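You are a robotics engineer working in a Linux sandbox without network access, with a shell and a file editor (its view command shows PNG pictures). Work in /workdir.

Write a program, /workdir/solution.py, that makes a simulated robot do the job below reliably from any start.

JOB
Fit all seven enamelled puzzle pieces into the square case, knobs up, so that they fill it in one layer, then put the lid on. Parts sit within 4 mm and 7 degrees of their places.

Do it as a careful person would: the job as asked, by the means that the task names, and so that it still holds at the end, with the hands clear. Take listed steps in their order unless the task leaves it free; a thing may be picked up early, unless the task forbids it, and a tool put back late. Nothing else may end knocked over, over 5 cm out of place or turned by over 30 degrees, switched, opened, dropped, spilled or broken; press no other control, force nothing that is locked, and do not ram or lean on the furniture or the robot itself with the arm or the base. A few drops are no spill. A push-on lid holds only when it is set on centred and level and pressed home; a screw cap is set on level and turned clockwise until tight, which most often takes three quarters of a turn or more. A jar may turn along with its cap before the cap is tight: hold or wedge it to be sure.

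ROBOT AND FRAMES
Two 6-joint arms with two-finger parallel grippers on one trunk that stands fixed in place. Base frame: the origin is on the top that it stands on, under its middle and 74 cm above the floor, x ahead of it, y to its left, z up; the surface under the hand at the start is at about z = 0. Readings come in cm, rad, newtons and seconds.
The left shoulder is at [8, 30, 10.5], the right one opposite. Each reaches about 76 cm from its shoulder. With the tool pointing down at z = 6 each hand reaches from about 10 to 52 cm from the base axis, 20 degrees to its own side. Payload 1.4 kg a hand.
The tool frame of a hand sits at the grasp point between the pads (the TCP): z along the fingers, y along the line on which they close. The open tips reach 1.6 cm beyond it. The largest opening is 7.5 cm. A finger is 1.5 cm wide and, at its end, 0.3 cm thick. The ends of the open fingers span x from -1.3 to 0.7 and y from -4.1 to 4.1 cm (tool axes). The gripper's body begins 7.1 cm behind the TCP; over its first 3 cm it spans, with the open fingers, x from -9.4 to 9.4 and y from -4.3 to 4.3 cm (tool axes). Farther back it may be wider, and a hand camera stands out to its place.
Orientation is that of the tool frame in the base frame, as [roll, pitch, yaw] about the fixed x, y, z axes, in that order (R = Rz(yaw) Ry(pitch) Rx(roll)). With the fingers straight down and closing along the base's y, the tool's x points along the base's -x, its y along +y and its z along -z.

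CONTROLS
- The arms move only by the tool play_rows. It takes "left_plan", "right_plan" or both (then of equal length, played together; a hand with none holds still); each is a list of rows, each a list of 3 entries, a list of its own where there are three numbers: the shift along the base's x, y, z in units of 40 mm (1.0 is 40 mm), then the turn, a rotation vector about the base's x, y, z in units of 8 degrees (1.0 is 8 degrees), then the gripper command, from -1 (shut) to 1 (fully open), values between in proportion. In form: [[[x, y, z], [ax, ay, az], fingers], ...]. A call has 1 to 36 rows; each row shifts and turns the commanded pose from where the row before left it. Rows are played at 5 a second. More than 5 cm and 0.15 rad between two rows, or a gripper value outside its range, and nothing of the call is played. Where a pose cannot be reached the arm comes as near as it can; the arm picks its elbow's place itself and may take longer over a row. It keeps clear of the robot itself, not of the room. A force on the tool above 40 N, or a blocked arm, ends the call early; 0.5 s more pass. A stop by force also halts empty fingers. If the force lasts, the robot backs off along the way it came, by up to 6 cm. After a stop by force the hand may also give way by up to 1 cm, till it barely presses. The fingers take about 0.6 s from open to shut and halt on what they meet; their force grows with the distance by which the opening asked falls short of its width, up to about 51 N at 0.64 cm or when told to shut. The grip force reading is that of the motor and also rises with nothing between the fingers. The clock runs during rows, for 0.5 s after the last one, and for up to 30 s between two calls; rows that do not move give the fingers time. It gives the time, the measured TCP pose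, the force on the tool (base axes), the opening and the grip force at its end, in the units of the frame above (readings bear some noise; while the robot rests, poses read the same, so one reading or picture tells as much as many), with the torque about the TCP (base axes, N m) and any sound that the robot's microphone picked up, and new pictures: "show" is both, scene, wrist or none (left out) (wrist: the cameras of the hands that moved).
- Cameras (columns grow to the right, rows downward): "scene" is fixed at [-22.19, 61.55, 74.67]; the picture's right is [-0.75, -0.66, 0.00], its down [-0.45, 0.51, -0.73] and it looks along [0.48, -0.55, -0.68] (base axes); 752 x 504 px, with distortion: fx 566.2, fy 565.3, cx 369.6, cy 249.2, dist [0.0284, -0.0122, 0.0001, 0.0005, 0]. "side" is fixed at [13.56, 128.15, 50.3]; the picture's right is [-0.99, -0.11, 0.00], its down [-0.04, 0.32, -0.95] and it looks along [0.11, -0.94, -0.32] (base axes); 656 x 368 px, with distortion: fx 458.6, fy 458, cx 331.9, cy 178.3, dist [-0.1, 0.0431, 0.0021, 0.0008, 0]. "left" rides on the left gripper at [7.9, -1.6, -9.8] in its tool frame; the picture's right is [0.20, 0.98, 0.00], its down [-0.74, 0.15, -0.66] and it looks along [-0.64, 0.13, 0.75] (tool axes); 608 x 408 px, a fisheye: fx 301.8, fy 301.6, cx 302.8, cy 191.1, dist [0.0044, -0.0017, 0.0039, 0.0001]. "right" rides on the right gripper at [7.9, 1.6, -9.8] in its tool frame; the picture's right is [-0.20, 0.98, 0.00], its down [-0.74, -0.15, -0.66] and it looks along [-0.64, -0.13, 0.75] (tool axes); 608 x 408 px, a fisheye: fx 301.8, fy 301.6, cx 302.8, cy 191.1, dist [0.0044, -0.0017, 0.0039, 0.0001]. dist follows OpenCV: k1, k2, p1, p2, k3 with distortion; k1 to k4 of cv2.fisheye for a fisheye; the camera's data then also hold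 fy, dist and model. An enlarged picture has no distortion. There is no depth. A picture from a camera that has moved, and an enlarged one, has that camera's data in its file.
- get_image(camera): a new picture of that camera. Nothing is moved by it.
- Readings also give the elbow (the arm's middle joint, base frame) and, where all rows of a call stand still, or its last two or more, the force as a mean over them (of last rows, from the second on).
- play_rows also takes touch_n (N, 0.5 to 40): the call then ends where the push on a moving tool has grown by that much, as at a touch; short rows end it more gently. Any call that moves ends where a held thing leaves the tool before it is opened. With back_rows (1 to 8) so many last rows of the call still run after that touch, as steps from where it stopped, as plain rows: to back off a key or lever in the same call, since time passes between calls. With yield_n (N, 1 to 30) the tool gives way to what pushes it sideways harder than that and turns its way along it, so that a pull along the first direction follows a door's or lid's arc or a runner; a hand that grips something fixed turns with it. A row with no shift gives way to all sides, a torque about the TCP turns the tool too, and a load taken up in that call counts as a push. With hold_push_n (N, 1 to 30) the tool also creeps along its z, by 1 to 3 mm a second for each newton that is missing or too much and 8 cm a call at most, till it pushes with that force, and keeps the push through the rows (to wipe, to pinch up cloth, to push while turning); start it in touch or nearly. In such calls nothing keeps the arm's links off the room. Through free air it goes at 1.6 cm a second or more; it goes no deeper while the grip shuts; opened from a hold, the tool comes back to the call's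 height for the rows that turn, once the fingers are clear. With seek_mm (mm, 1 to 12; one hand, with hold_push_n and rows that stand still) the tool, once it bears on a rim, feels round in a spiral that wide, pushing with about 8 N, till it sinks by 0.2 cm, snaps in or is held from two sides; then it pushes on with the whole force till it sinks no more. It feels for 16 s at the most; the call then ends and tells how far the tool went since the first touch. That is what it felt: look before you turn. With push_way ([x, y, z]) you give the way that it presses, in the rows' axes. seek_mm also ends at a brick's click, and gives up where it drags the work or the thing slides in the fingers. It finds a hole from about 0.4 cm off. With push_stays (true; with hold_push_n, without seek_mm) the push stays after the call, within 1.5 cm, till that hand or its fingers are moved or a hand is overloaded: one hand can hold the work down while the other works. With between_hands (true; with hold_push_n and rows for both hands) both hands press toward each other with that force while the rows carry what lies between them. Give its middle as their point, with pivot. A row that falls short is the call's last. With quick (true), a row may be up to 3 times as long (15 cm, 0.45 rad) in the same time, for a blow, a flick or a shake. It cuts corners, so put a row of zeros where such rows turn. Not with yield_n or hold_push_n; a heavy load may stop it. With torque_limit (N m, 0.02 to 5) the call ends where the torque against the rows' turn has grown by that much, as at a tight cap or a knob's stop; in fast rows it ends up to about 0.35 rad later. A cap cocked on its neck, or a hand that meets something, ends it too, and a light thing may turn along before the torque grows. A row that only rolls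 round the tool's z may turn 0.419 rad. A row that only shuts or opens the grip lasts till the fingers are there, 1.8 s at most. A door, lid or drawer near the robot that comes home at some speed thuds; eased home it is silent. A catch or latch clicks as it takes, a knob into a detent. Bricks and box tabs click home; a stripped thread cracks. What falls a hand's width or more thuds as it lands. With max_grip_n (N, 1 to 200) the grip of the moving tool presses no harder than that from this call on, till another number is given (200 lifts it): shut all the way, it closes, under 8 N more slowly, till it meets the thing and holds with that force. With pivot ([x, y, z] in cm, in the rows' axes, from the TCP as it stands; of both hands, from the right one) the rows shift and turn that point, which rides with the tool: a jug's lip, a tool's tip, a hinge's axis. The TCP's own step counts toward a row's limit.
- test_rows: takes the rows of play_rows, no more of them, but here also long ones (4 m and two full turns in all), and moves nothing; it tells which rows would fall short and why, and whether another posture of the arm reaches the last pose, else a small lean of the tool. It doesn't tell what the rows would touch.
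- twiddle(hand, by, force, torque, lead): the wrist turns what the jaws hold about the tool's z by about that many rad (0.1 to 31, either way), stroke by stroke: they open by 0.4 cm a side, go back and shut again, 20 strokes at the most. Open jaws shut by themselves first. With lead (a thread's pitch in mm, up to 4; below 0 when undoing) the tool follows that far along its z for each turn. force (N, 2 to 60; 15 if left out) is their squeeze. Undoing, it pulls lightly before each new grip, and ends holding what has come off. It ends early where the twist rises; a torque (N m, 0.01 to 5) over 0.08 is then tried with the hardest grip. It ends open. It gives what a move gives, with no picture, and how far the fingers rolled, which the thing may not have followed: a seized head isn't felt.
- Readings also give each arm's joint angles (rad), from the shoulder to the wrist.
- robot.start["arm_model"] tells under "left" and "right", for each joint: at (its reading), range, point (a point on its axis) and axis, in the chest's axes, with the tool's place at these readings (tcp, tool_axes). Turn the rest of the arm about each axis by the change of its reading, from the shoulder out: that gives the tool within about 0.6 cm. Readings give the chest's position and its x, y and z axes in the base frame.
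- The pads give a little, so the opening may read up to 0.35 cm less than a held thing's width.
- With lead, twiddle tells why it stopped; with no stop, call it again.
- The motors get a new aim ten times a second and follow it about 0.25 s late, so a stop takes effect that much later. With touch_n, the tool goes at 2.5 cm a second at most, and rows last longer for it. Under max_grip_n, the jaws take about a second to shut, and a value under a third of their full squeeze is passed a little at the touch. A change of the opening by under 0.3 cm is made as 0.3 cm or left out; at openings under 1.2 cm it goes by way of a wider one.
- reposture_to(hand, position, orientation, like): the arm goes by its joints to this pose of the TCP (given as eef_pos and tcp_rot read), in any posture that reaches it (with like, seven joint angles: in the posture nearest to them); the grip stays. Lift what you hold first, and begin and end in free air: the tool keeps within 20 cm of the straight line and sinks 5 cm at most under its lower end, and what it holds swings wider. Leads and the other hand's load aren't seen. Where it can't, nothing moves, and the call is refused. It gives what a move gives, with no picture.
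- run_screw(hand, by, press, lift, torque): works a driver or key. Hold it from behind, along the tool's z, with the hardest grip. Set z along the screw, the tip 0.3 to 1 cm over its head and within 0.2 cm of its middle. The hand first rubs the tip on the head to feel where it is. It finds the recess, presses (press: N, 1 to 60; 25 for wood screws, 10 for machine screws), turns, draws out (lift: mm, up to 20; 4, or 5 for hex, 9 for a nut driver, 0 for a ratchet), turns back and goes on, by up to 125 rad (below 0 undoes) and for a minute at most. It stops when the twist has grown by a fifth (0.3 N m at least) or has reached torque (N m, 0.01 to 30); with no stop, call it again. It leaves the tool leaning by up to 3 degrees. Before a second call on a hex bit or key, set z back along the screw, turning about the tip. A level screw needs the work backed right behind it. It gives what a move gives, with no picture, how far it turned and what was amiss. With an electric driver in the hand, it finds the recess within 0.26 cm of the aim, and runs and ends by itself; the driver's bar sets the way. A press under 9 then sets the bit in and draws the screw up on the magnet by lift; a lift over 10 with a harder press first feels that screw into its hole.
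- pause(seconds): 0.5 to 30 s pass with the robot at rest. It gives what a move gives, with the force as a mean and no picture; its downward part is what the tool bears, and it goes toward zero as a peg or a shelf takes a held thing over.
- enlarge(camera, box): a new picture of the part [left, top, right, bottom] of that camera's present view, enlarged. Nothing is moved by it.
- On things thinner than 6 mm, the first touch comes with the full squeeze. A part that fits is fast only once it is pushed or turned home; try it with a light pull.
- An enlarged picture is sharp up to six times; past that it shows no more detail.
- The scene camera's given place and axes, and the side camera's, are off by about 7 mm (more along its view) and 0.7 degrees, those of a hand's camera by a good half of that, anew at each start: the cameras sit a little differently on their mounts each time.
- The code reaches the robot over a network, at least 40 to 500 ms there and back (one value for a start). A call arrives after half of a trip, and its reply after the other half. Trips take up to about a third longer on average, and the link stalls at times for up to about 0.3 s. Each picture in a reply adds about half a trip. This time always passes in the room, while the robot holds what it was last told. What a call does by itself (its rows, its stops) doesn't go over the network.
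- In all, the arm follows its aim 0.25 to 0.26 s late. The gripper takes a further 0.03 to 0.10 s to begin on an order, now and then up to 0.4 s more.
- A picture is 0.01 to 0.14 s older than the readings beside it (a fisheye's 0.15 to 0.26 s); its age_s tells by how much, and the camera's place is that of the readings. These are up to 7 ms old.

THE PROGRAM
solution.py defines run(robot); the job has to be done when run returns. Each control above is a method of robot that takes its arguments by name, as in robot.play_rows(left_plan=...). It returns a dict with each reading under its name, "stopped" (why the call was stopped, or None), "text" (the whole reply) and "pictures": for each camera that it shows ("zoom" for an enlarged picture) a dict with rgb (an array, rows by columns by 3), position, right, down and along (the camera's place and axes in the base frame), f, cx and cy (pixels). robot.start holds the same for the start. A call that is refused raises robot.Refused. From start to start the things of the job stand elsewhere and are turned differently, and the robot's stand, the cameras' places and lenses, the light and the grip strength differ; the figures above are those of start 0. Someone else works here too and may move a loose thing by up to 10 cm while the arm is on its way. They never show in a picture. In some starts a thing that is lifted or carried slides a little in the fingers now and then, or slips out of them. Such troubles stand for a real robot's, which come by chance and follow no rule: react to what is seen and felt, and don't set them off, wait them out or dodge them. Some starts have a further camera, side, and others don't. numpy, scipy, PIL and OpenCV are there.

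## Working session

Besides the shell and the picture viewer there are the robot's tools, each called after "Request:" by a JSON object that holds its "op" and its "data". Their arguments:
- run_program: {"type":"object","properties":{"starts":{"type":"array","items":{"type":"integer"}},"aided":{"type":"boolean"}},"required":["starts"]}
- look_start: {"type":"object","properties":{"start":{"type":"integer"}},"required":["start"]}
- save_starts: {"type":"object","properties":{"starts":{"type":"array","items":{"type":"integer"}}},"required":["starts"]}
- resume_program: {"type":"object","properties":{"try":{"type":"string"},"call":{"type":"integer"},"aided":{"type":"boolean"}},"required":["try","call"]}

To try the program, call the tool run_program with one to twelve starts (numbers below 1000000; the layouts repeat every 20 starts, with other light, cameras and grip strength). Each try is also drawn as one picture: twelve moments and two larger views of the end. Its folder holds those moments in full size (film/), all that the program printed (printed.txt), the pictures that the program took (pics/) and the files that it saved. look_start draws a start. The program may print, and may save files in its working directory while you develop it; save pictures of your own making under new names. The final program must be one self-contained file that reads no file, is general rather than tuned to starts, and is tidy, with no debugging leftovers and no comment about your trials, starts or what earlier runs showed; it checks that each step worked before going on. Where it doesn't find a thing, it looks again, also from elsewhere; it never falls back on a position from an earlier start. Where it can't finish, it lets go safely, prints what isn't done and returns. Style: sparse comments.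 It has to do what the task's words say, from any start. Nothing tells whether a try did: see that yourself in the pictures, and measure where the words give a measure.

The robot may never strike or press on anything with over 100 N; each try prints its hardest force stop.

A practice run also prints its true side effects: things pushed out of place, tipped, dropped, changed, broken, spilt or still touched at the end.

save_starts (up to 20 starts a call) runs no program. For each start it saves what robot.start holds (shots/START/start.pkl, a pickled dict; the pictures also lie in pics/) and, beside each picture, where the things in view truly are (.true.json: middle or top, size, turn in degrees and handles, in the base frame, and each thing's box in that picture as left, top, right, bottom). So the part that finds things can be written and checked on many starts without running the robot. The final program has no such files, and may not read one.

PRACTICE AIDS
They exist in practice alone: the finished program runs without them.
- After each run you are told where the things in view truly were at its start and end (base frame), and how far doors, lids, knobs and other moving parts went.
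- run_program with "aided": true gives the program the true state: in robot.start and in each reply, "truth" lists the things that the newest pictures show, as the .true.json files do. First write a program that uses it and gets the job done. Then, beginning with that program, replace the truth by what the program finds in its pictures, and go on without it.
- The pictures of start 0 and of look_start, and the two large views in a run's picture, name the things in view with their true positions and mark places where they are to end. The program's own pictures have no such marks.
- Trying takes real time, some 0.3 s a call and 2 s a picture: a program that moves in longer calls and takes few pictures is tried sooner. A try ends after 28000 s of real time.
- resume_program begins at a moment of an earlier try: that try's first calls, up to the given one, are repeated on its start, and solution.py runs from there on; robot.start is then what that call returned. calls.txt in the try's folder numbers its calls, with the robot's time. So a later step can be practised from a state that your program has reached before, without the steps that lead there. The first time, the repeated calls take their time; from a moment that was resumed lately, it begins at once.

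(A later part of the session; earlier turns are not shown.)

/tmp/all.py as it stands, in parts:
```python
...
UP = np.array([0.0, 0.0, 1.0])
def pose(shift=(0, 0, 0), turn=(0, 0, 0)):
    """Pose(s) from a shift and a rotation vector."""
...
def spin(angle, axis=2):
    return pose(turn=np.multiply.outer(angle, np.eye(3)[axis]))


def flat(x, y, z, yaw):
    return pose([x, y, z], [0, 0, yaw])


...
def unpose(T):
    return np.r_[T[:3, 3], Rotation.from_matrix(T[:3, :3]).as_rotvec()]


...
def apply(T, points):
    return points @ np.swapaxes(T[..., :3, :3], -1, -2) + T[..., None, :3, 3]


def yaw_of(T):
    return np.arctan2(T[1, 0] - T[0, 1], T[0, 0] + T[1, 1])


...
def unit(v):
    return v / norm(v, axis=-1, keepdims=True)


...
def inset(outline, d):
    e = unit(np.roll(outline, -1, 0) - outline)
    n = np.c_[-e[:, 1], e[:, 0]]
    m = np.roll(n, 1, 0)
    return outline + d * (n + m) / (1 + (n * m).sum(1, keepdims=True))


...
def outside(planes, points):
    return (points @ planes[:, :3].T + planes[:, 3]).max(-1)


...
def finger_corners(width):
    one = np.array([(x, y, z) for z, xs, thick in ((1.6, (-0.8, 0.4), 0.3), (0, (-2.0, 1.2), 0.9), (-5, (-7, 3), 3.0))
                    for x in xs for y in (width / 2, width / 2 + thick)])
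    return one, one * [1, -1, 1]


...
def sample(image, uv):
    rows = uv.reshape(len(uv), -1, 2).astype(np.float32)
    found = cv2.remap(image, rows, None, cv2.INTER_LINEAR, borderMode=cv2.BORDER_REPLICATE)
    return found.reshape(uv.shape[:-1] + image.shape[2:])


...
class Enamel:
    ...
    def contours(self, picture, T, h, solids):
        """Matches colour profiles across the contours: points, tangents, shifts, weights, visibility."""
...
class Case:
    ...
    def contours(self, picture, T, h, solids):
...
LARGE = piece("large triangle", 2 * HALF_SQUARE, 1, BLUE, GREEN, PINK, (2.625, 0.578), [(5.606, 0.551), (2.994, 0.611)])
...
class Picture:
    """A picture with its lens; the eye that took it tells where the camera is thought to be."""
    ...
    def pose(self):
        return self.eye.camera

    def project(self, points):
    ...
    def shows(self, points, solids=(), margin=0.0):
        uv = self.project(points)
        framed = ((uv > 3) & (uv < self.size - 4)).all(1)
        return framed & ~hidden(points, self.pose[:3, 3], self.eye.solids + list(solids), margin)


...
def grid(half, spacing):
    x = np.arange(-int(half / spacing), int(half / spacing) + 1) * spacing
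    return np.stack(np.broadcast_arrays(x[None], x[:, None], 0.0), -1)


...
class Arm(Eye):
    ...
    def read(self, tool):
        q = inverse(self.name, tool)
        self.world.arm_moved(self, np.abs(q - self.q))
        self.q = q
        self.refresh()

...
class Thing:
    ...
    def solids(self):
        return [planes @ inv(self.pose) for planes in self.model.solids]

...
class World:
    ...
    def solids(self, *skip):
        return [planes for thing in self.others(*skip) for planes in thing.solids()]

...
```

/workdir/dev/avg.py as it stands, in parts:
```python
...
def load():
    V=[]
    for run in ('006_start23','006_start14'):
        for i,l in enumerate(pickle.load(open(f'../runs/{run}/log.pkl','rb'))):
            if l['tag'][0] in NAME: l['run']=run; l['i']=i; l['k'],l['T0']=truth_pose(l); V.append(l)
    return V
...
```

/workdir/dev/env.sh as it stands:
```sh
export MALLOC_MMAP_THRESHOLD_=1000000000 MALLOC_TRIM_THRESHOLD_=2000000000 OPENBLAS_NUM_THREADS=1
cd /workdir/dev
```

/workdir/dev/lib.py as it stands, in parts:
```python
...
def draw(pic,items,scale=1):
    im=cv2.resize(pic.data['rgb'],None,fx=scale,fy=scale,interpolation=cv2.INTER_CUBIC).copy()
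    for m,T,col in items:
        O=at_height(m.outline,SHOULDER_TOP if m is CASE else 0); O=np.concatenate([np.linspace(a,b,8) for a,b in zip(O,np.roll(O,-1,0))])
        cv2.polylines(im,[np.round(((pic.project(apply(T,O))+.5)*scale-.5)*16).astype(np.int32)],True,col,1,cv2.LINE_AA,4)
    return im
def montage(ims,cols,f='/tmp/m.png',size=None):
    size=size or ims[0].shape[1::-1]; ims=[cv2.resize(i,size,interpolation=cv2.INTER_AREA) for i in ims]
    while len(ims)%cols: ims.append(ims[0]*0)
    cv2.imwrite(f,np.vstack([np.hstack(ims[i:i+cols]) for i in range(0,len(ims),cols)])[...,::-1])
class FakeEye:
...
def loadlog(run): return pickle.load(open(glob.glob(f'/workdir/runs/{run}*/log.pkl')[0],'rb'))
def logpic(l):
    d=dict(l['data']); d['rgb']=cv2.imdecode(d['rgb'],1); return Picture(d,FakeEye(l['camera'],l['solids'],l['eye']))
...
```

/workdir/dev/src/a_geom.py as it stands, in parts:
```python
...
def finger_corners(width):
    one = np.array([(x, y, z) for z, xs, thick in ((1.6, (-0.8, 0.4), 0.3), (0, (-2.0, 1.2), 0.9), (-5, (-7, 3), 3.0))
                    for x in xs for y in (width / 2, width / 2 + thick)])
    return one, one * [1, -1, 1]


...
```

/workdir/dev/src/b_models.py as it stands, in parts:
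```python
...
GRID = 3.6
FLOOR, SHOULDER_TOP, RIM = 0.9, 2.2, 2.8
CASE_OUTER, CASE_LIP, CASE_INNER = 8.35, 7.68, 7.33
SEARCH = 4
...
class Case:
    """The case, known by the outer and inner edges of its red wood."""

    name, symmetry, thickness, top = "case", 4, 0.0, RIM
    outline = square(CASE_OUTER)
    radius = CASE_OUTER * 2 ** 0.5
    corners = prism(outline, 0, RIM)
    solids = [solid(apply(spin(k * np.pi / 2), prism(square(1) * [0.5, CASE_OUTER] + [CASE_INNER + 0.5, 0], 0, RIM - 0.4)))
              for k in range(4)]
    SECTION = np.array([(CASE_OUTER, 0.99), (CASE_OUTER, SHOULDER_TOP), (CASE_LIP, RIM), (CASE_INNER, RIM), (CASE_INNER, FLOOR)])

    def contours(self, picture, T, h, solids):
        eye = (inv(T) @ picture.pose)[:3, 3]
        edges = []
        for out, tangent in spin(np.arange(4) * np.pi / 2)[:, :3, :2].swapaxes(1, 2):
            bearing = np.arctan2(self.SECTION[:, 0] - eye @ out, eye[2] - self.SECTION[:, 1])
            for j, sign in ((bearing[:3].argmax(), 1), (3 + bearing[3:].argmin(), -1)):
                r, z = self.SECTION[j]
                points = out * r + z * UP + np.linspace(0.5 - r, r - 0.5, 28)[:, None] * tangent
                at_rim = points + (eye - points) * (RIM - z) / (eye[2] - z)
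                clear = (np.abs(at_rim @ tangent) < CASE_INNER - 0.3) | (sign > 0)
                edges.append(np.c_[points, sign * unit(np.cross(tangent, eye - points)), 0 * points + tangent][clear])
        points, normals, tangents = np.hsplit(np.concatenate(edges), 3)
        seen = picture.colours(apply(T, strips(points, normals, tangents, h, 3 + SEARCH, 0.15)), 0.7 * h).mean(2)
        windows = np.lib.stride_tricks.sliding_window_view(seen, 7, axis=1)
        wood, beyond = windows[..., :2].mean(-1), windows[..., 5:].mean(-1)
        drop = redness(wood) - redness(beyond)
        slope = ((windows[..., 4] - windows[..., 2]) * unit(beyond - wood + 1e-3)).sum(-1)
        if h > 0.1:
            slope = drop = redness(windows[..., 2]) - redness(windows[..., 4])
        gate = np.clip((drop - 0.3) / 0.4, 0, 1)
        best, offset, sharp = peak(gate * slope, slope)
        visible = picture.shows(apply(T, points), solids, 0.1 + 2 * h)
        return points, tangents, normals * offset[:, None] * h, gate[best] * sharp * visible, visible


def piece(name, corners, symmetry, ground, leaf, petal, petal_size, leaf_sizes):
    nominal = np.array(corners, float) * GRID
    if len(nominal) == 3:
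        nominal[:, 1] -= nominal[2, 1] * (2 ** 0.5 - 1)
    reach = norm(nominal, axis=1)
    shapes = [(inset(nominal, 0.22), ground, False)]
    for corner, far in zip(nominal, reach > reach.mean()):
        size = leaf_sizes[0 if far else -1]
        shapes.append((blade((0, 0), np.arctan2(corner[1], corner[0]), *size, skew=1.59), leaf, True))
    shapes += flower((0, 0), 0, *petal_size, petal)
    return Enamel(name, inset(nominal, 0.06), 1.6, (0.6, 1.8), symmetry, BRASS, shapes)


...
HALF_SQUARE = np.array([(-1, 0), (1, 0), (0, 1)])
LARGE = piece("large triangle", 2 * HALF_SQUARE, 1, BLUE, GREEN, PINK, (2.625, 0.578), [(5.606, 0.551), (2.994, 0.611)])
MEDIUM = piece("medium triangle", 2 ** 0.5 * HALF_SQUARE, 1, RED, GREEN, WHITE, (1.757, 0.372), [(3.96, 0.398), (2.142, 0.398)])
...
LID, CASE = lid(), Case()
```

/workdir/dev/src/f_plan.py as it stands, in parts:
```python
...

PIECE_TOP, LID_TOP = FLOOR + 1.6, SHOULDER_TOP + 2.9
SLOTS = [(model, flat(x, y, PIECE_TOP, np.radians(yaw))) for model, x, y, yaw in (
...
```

View /tmp/m.png

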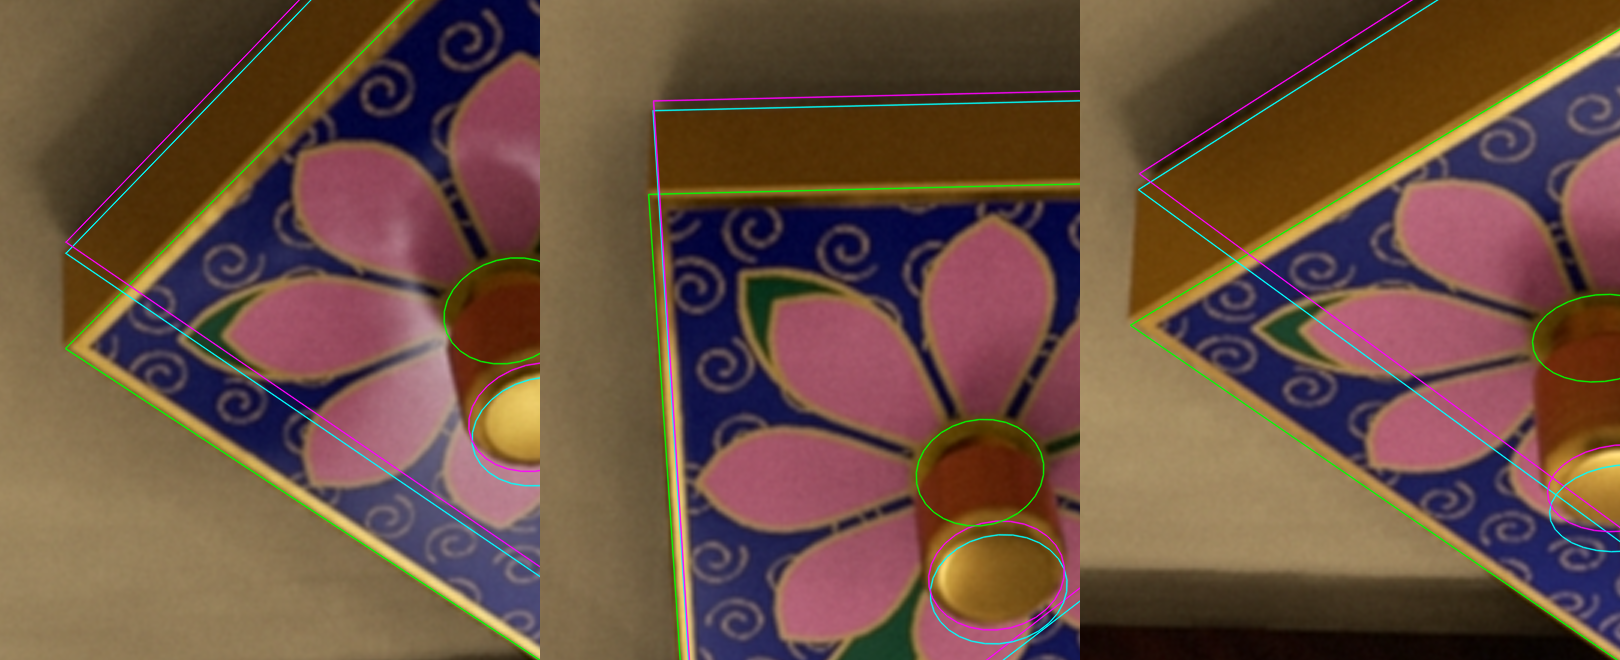

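```bash
. /workdir/dev/env.sh; cat > t_sec6.py <<'E'
from lib import *
from scipy.optimize import least_squares
from scipy.ndimage import gaussian_filter1d
from scipy.signal import find_peaks
views=[[Picture(d,FakeEye(c)) for d,c in v] for v in pickle.load(open('/tmp/views.pkl','rb'))]
C0=flat(0.025,4.215,-0.18,np.radians(-0.15))
V0=np.array([(7.27,1.0),(7.3,2.66),(7.44,2.8),(7.66,2.8),(7.8,2.65),(7.8,2.12),(8.4,2.08),(8.42,.88)])
r=np.arange(4.8,10.2,0.01)
obs=[]
for i,pics in enumerate(views):
  for k in range(4):
    Wl=C0@spin(k*np.pi/2); eye=(inv(Wl)@pics[0].pose)[:3,3]
    for t0 in np.arange(-5.5,5.6,1.1):
        P=apply(Wl,np.stack(np.broadcast_arrays(r[:,None],t0+np.linspace(-.5,.5,21)[None],2.68),-1).reshape(-1,3))
        cand=[p for p in pics[1:] if p.shows(P).all()]
        if not cand: continue
        p=max(cand,key=lambda p:p.data['f']); im=sample(p.data['rgb'].astype(np.float32),p.project(P).reshape(len(r),-1,2))
        m=np.median(im,1); g=norm(gaussian_filter1d(m,1.5,axis=0,order=1),axis=1); lev=gaussian_filter1d(m.mean(1),4)+10
        pk,_=find_peaks(g/1,prominence=0.15)
        pk=[j for j in pk if g[j]/lev[j]>0.015]
        for j in pk:
            rj=r[j]+0.01*0.5*(g[j-1]-g[j+1])/(g[j-1]-2*g[j]+g[j+1])
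            obs.append((i,k,*apply(Wl,np.array([[rj,t0,2.68]]))[0],g[j]/lev[j]))
obs=np.array(obs); I=obs[:,0].astype(int); K=obs[:,1].astype(int); E=np.array([v[0].pose[:3,3] for v in views])
def res_all(x):
    V=x[:16].reshape(8,2); Cs=C0@pose(x[16:].reshape(8,6)[:,:3],x[16:].reshape(8,6)[:,3:])
    Wi=inv(Cs[I]@spin(K*np.pi/2)); p=apply(Wi,obs[:,None,2:5])[:,0]; e=apply(Wi,E[I][:,None])[:,0]
    d=unit((p-e)[:,[0,2]]); rel=V[None]-e[:,None,[0,2]]
    return d[:,None,0]*rel[...,1]-d[:,None,1]*rel[...,0], d
x=np.r_[V0.ravel(),np.zeros(48)]
for gate in (.08,.06,.05,.04,.03,.03):
    R,d=res_all(x); s=d[:,0]/-d[:,1]
    vis=np.ones_like(R,bool); vis[:,0]=s>0.05; vis[:,1]=s>-0.9; vis[:,4]=s<0.8; vis[:,5]=s<-0.05; vis[:,6]=s<0.75; vis[:,7]=s<-0.08
    A=np.where(vis,np.abs(R),9); j=A.argmin(1); ok=(A.min(1)<gate)&(np.sort(A,1)[:,1]>A.min(1)+0.04)
    f=lambda x:np.r_[res_all(x)[0][ok,j[ok]],(x[12]-8.35)*10,(x[5]+x[7]-5.6)*10,x[16:]*0.02]
    x=least_squares(f,x,loss='soft_l1',f_scale=0.01).x
R=res_all(x)[0]
np.set_printoptions(precision=3)
for v in range(8): print(x[2*v:2*v+2],(ok&(j==v)).sum(),R[ok&(j==v),v].std().round(3))
Cs=C0@pose(x[16:].reshape(8,6)[:,:3],x[16:].reshape(8,6)[:,3:])
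for i,C in enumerate(Cs): print(unpose(inv(C)@pose([0,0,2.5]))*[1,1,1,57,57,57],(inv(C)@views[i][0].pose)[:3,3])
pickle.dump([[(p.data,inv(C)@p.pose) for p in v] for v,C in zip(views,Cs)],open('/tmp/views2.pkl','wb'))
E
python t_sec6.py
```

```text
[7.246 0.918] 138 0.011
[7.249 2.656] 251 0.01
[7.385 2.804] 241 0.008
[7.611 2.796] 230 0.009
[7.756 2.662] 151 0.008
[7.76  2.129] 36 0.006
[8.35  2.098] 166 0.007
[8.364 0.939] 33 0.002
[ 0.037 -4.173  2.566  0.271 -0.04   0.671] [-1.241 -8.21  18.976]
[-0.045 -4.151  2.594 -0.048 -0.265  0.312] [ 7.17  -9.103 17.522]
[-0.079 -4.224  2.57  -0.171 -0.187  0.564] [11.377 -1.209 18.494]
[ 0.045 -4.18   2.637  0.076  0.522  0.381] [-6.818 -7.622 17.223]
[-0.009 -4.246  2.63   0.268 -0.43   0.526] [ 6.438  5.184 19.334]
[-0.033 -4.078  2.487  0.235 -0.061  0.284] [  3.017 -14.982  23.563]
[-0.122 -4.225  2.579  0.244 -0.347  0.343] [16.41  -0.371 16.551]
[-0.117 -4.334  2.614  0.568 -0.366  0.27 ] [ 1.262 -4.501 16.66 ]
```

```bash
. /workdir/dev/env.sh; cat > t_sec7.py <<'E'
from lib import *
from scipy.optimize import least_squares
views=[[Picture(d,FakeEye(c)) for d,c in v] for v in pickle.load(open('/tmp/views2.pkl','rb'))]
T=flat(-0.04,-4.19,2.7,np.radians(0.4))
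def measure(T):
    out=[]
    for i,v in enumerate(views[:7]):
        p=v[2]; pts,tan,sh,w,vis=LARGE.contours(p,T,0.03,[])
        for j in np.flatnonzero(w>0.6): out.append((i,j,*apply(T,pts[j:j+1]+sh[j:j+1])[0]))
    return np.array(out)
n=len(LARGE.points); rim=outside(LARGE.solids[0],LARGE.points-UP/2)>-0.2
rim&=np.arange(n)<np.flatnonzero(~rim)[0]
leaf=LARGE.telling&~rim; pet=~LARGE.telling
print(rim.sum(),leaf.sum(),pet.sum())
for it in range(3):
    o=measure(T); I=o[:,0].astype(int); J=o[:,1].astype(int); E=np.array([v[0].pose[:3,3] for v in views])[I]
    def f(x):
        T=flat(*x[:4]); z=x[2]+x[9]*rim[J]; P=E+(o[:,2:]-E)*((z-E[:,2])/(o[:,4]-E[:,2]))[:,None]; P=apply(inv(T),P)
        M=LARGE.points[J]*(1+x[5]*leaf[J]+x[6]*pet[J])[:,None]
        return ((P-M)*LARGE.normals[J]).sum(1)-x[4]*rim[J]-x[7]*leaf[J]-x[8]*pet[J]
    s=least_squares(f,np.r_[T[:3,3],yaw_of(T),np.zeros(6)],loss='soft_l1',f_scale=0.01); x=s.x; T=flat(*x[:4])
    np.set_printoptions(precision=4); print(x,np.median(np.abs(s.fun)))
ims=[]
for i in (0,1,4,5):
    g=grid(3.2,0.01)[:500]+[4.2,-0.3,0]; p=views[i][2]
    best=max(views[i][1:],key=lambda p:p.data['f']*p.shows(apply(T,np.array([[6.5,-2.9,0],[3,0,0]]))).all())
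    im=sample(best.data['rgb'],best.project(apply(T,g.reshape(-1,3))).reshape(500,-1,2)).copy()
    for O,c in ((LARGE.outline,(0,255,0)),(inset(LARGE.outline,.16),(255,0,0))):
        cv2.polylines(im,[np.round((O-g[0,0,:2])*100*16).astype(np.int32)],True,c,1,cv2.LINE_AA,4)
    ims.append(im)
montage(ims,2)
E
python t_sec7.py
```

```text
104 53 112
[ 0.0125 -4.1982  2.7103  0.0069 -0.0298  0.0031  0.0061 -0.0019 -0.0018 -0.014 ] 0.009349217116432006
[ 0.0131 -4.1991  2.7105  0.0068 -0.0302  0.0031  0.0062 -0.0016 -0.0019 -0.0132] 0.008824860342013793
[ 0.013  -4.1992  2.7104  0.0067 -0.0302  0.0029  0.0062 -0.0011 -0.0018 -0.0133] 0.008727626246389036
```

View /tmp/m.png

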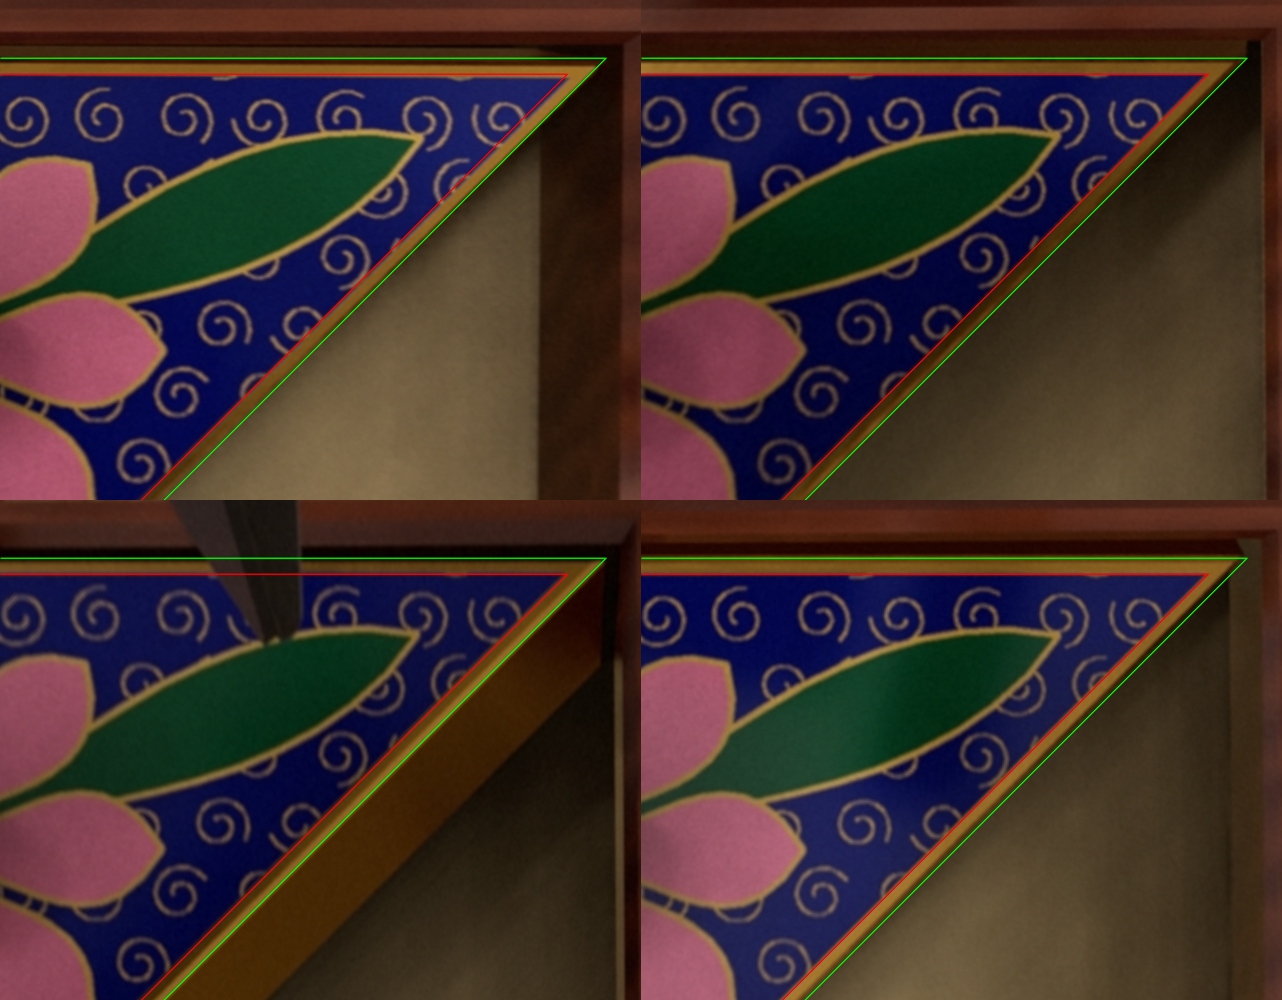

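```bash
. /workdir/dev/env.sh; python - <<'E'
import re
f='/workdir/dev/src/b_models.py'; s=open(f).read()
s=s.replace("FLOOR, SHOULDER_TOP, RIM = 0.9, 2.2, 2.8\nCASE_OUTER, CASE_LIP, CASE_INNER = 8.35, 7.68, 7.33","FLOOR, LEDGE, RIM = 0.9, 2.1, 2.8\nCASE_OUTER, CASE_INNER = 8.35, 7.25")
s=s.replace("[0.5, CASE_OUTER] + [CASE_INNER + 0.5, 0], 0, RIM - 0.4)","[0.25, CASE_INNER + 0.5] + [CASE_INNER + 0.25, 0], 0, RIM - 0.1)")
s=re.sub(r"    SECTION = .*\n","    SECTION = np.array([(CASE_OUTER, 0.93), (CASE_OUTER, LEDGE), (7.75, 2.66), (7.61, RIM),\n                        (7.39, RIM), (CASE_INNER, 2.66), (CASE_INNER, 0.92)])\n",s)
s=s.replace("((bearing[:3].argmax(), 1), (3 + bearing[3:].argmin(), -1))","((bearing[:4].argmax(), 1), (4 + bearing[4:].argmin(), -1))")
s=s.replace("inset(nominal, 0.22)","inset(nominal, 0.25)").replace("1.6, (0.6, 1.8)","1.8, (0.6, 1.6)")
s=s.replace("(2.625, 0.578), [(5.606, 0.551), (2.994, 0.611)]","(2.64, 0.58), [(5.62, 0.551), (3.003, 0.612)]")
open(f,'w').write(s)
f='/workdir/dev/src/f_plan.py'; s=open(f).read()
s=s.replace("FLOOR + 1.6, SHOULDER_TOP + 2.9","FLOOR + LARGE.thickness, LEDGE + LID.thickness"); open(f,'w').write(s)
f='/workdir/dev/lib.py'; s=open(f).read().replace('SHOULDER_TOP','LEDGE'); open(f,'w').write(s)
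E
cat > t_fing.py <<'E'
from lib import *
L=loadlog('010'); ims=[]
for i in (26,38,28,42):
    l=L[i]; p=logpic(l); print(l['eye'],l['width'])
    im=np.uint8(255*(cv2.resize(p.data['rgb'],None,fx=2,fy=2,interpolation=cv2.INTER_CUBIC)/255.)**.5)
    for c in finger_corners(l['width']):
        P=apply(l['hand'],c)
        for a,b in [(j,j+4) for j in range(8)]+[(k+u,k+v) for k in (0,4,8) for u,v in ((0,1),(1,3),(3,2),(2,0))]:
            cv2.polylines(im,[np.round(((p.project(np.linspace(P[a],P[b],8))+.5)*2-.5)*16).astype(np.int32)],False,(0,255,255),1,cv2.LINE_AA,4)
    ims.append(im[230:760,230:1000])
montage(ims,2)
E
python t_fing.py
```

```text
left 1.16
right 1.16
left 2.38
right 2.38
```

View /tmp/m.png

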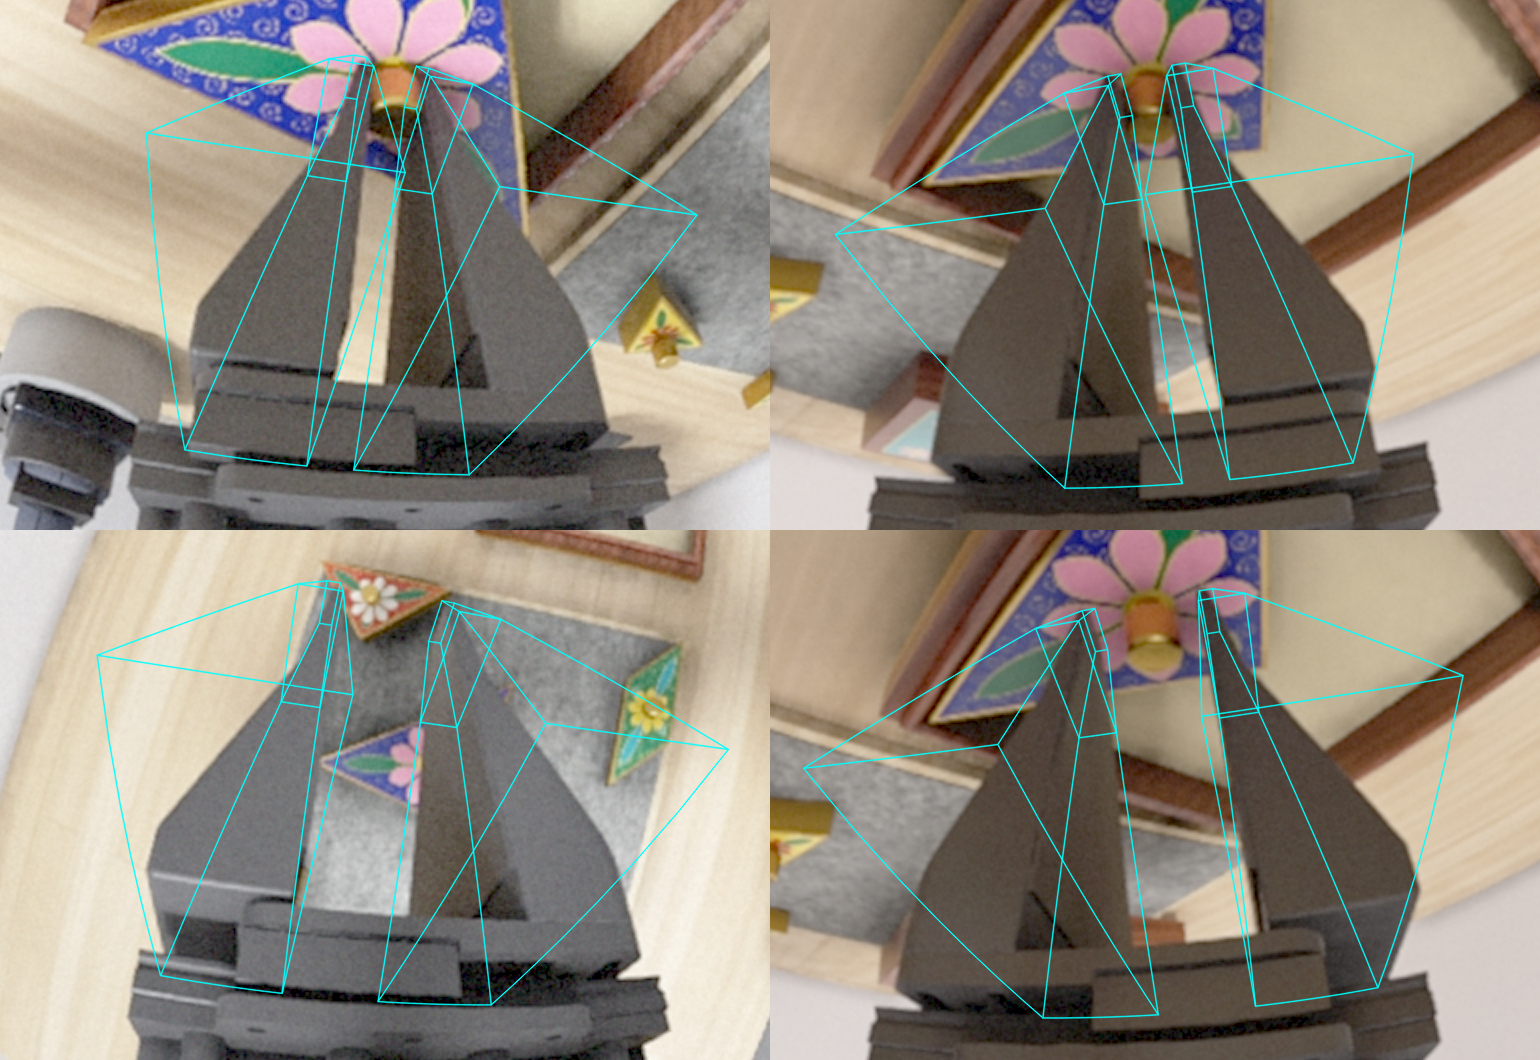

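```bash
. /workdir/dev/env.sh; sed -i 's/((1.6, (-0.8, 0.4), 0.3), (0, (-2.0, 1.2), 0.9), (-5, (-7, 3), 3.0))/((1.6, (-0.9, 0.4), 0.3), (0, (-2.3, 0.3), 0.7), (-5, (-7, -1.6), 3.0))/' src/a_geom.py; python t_fing.py
```

```text
left 1.16
right 1.16
left 2.38
right 2.38
```

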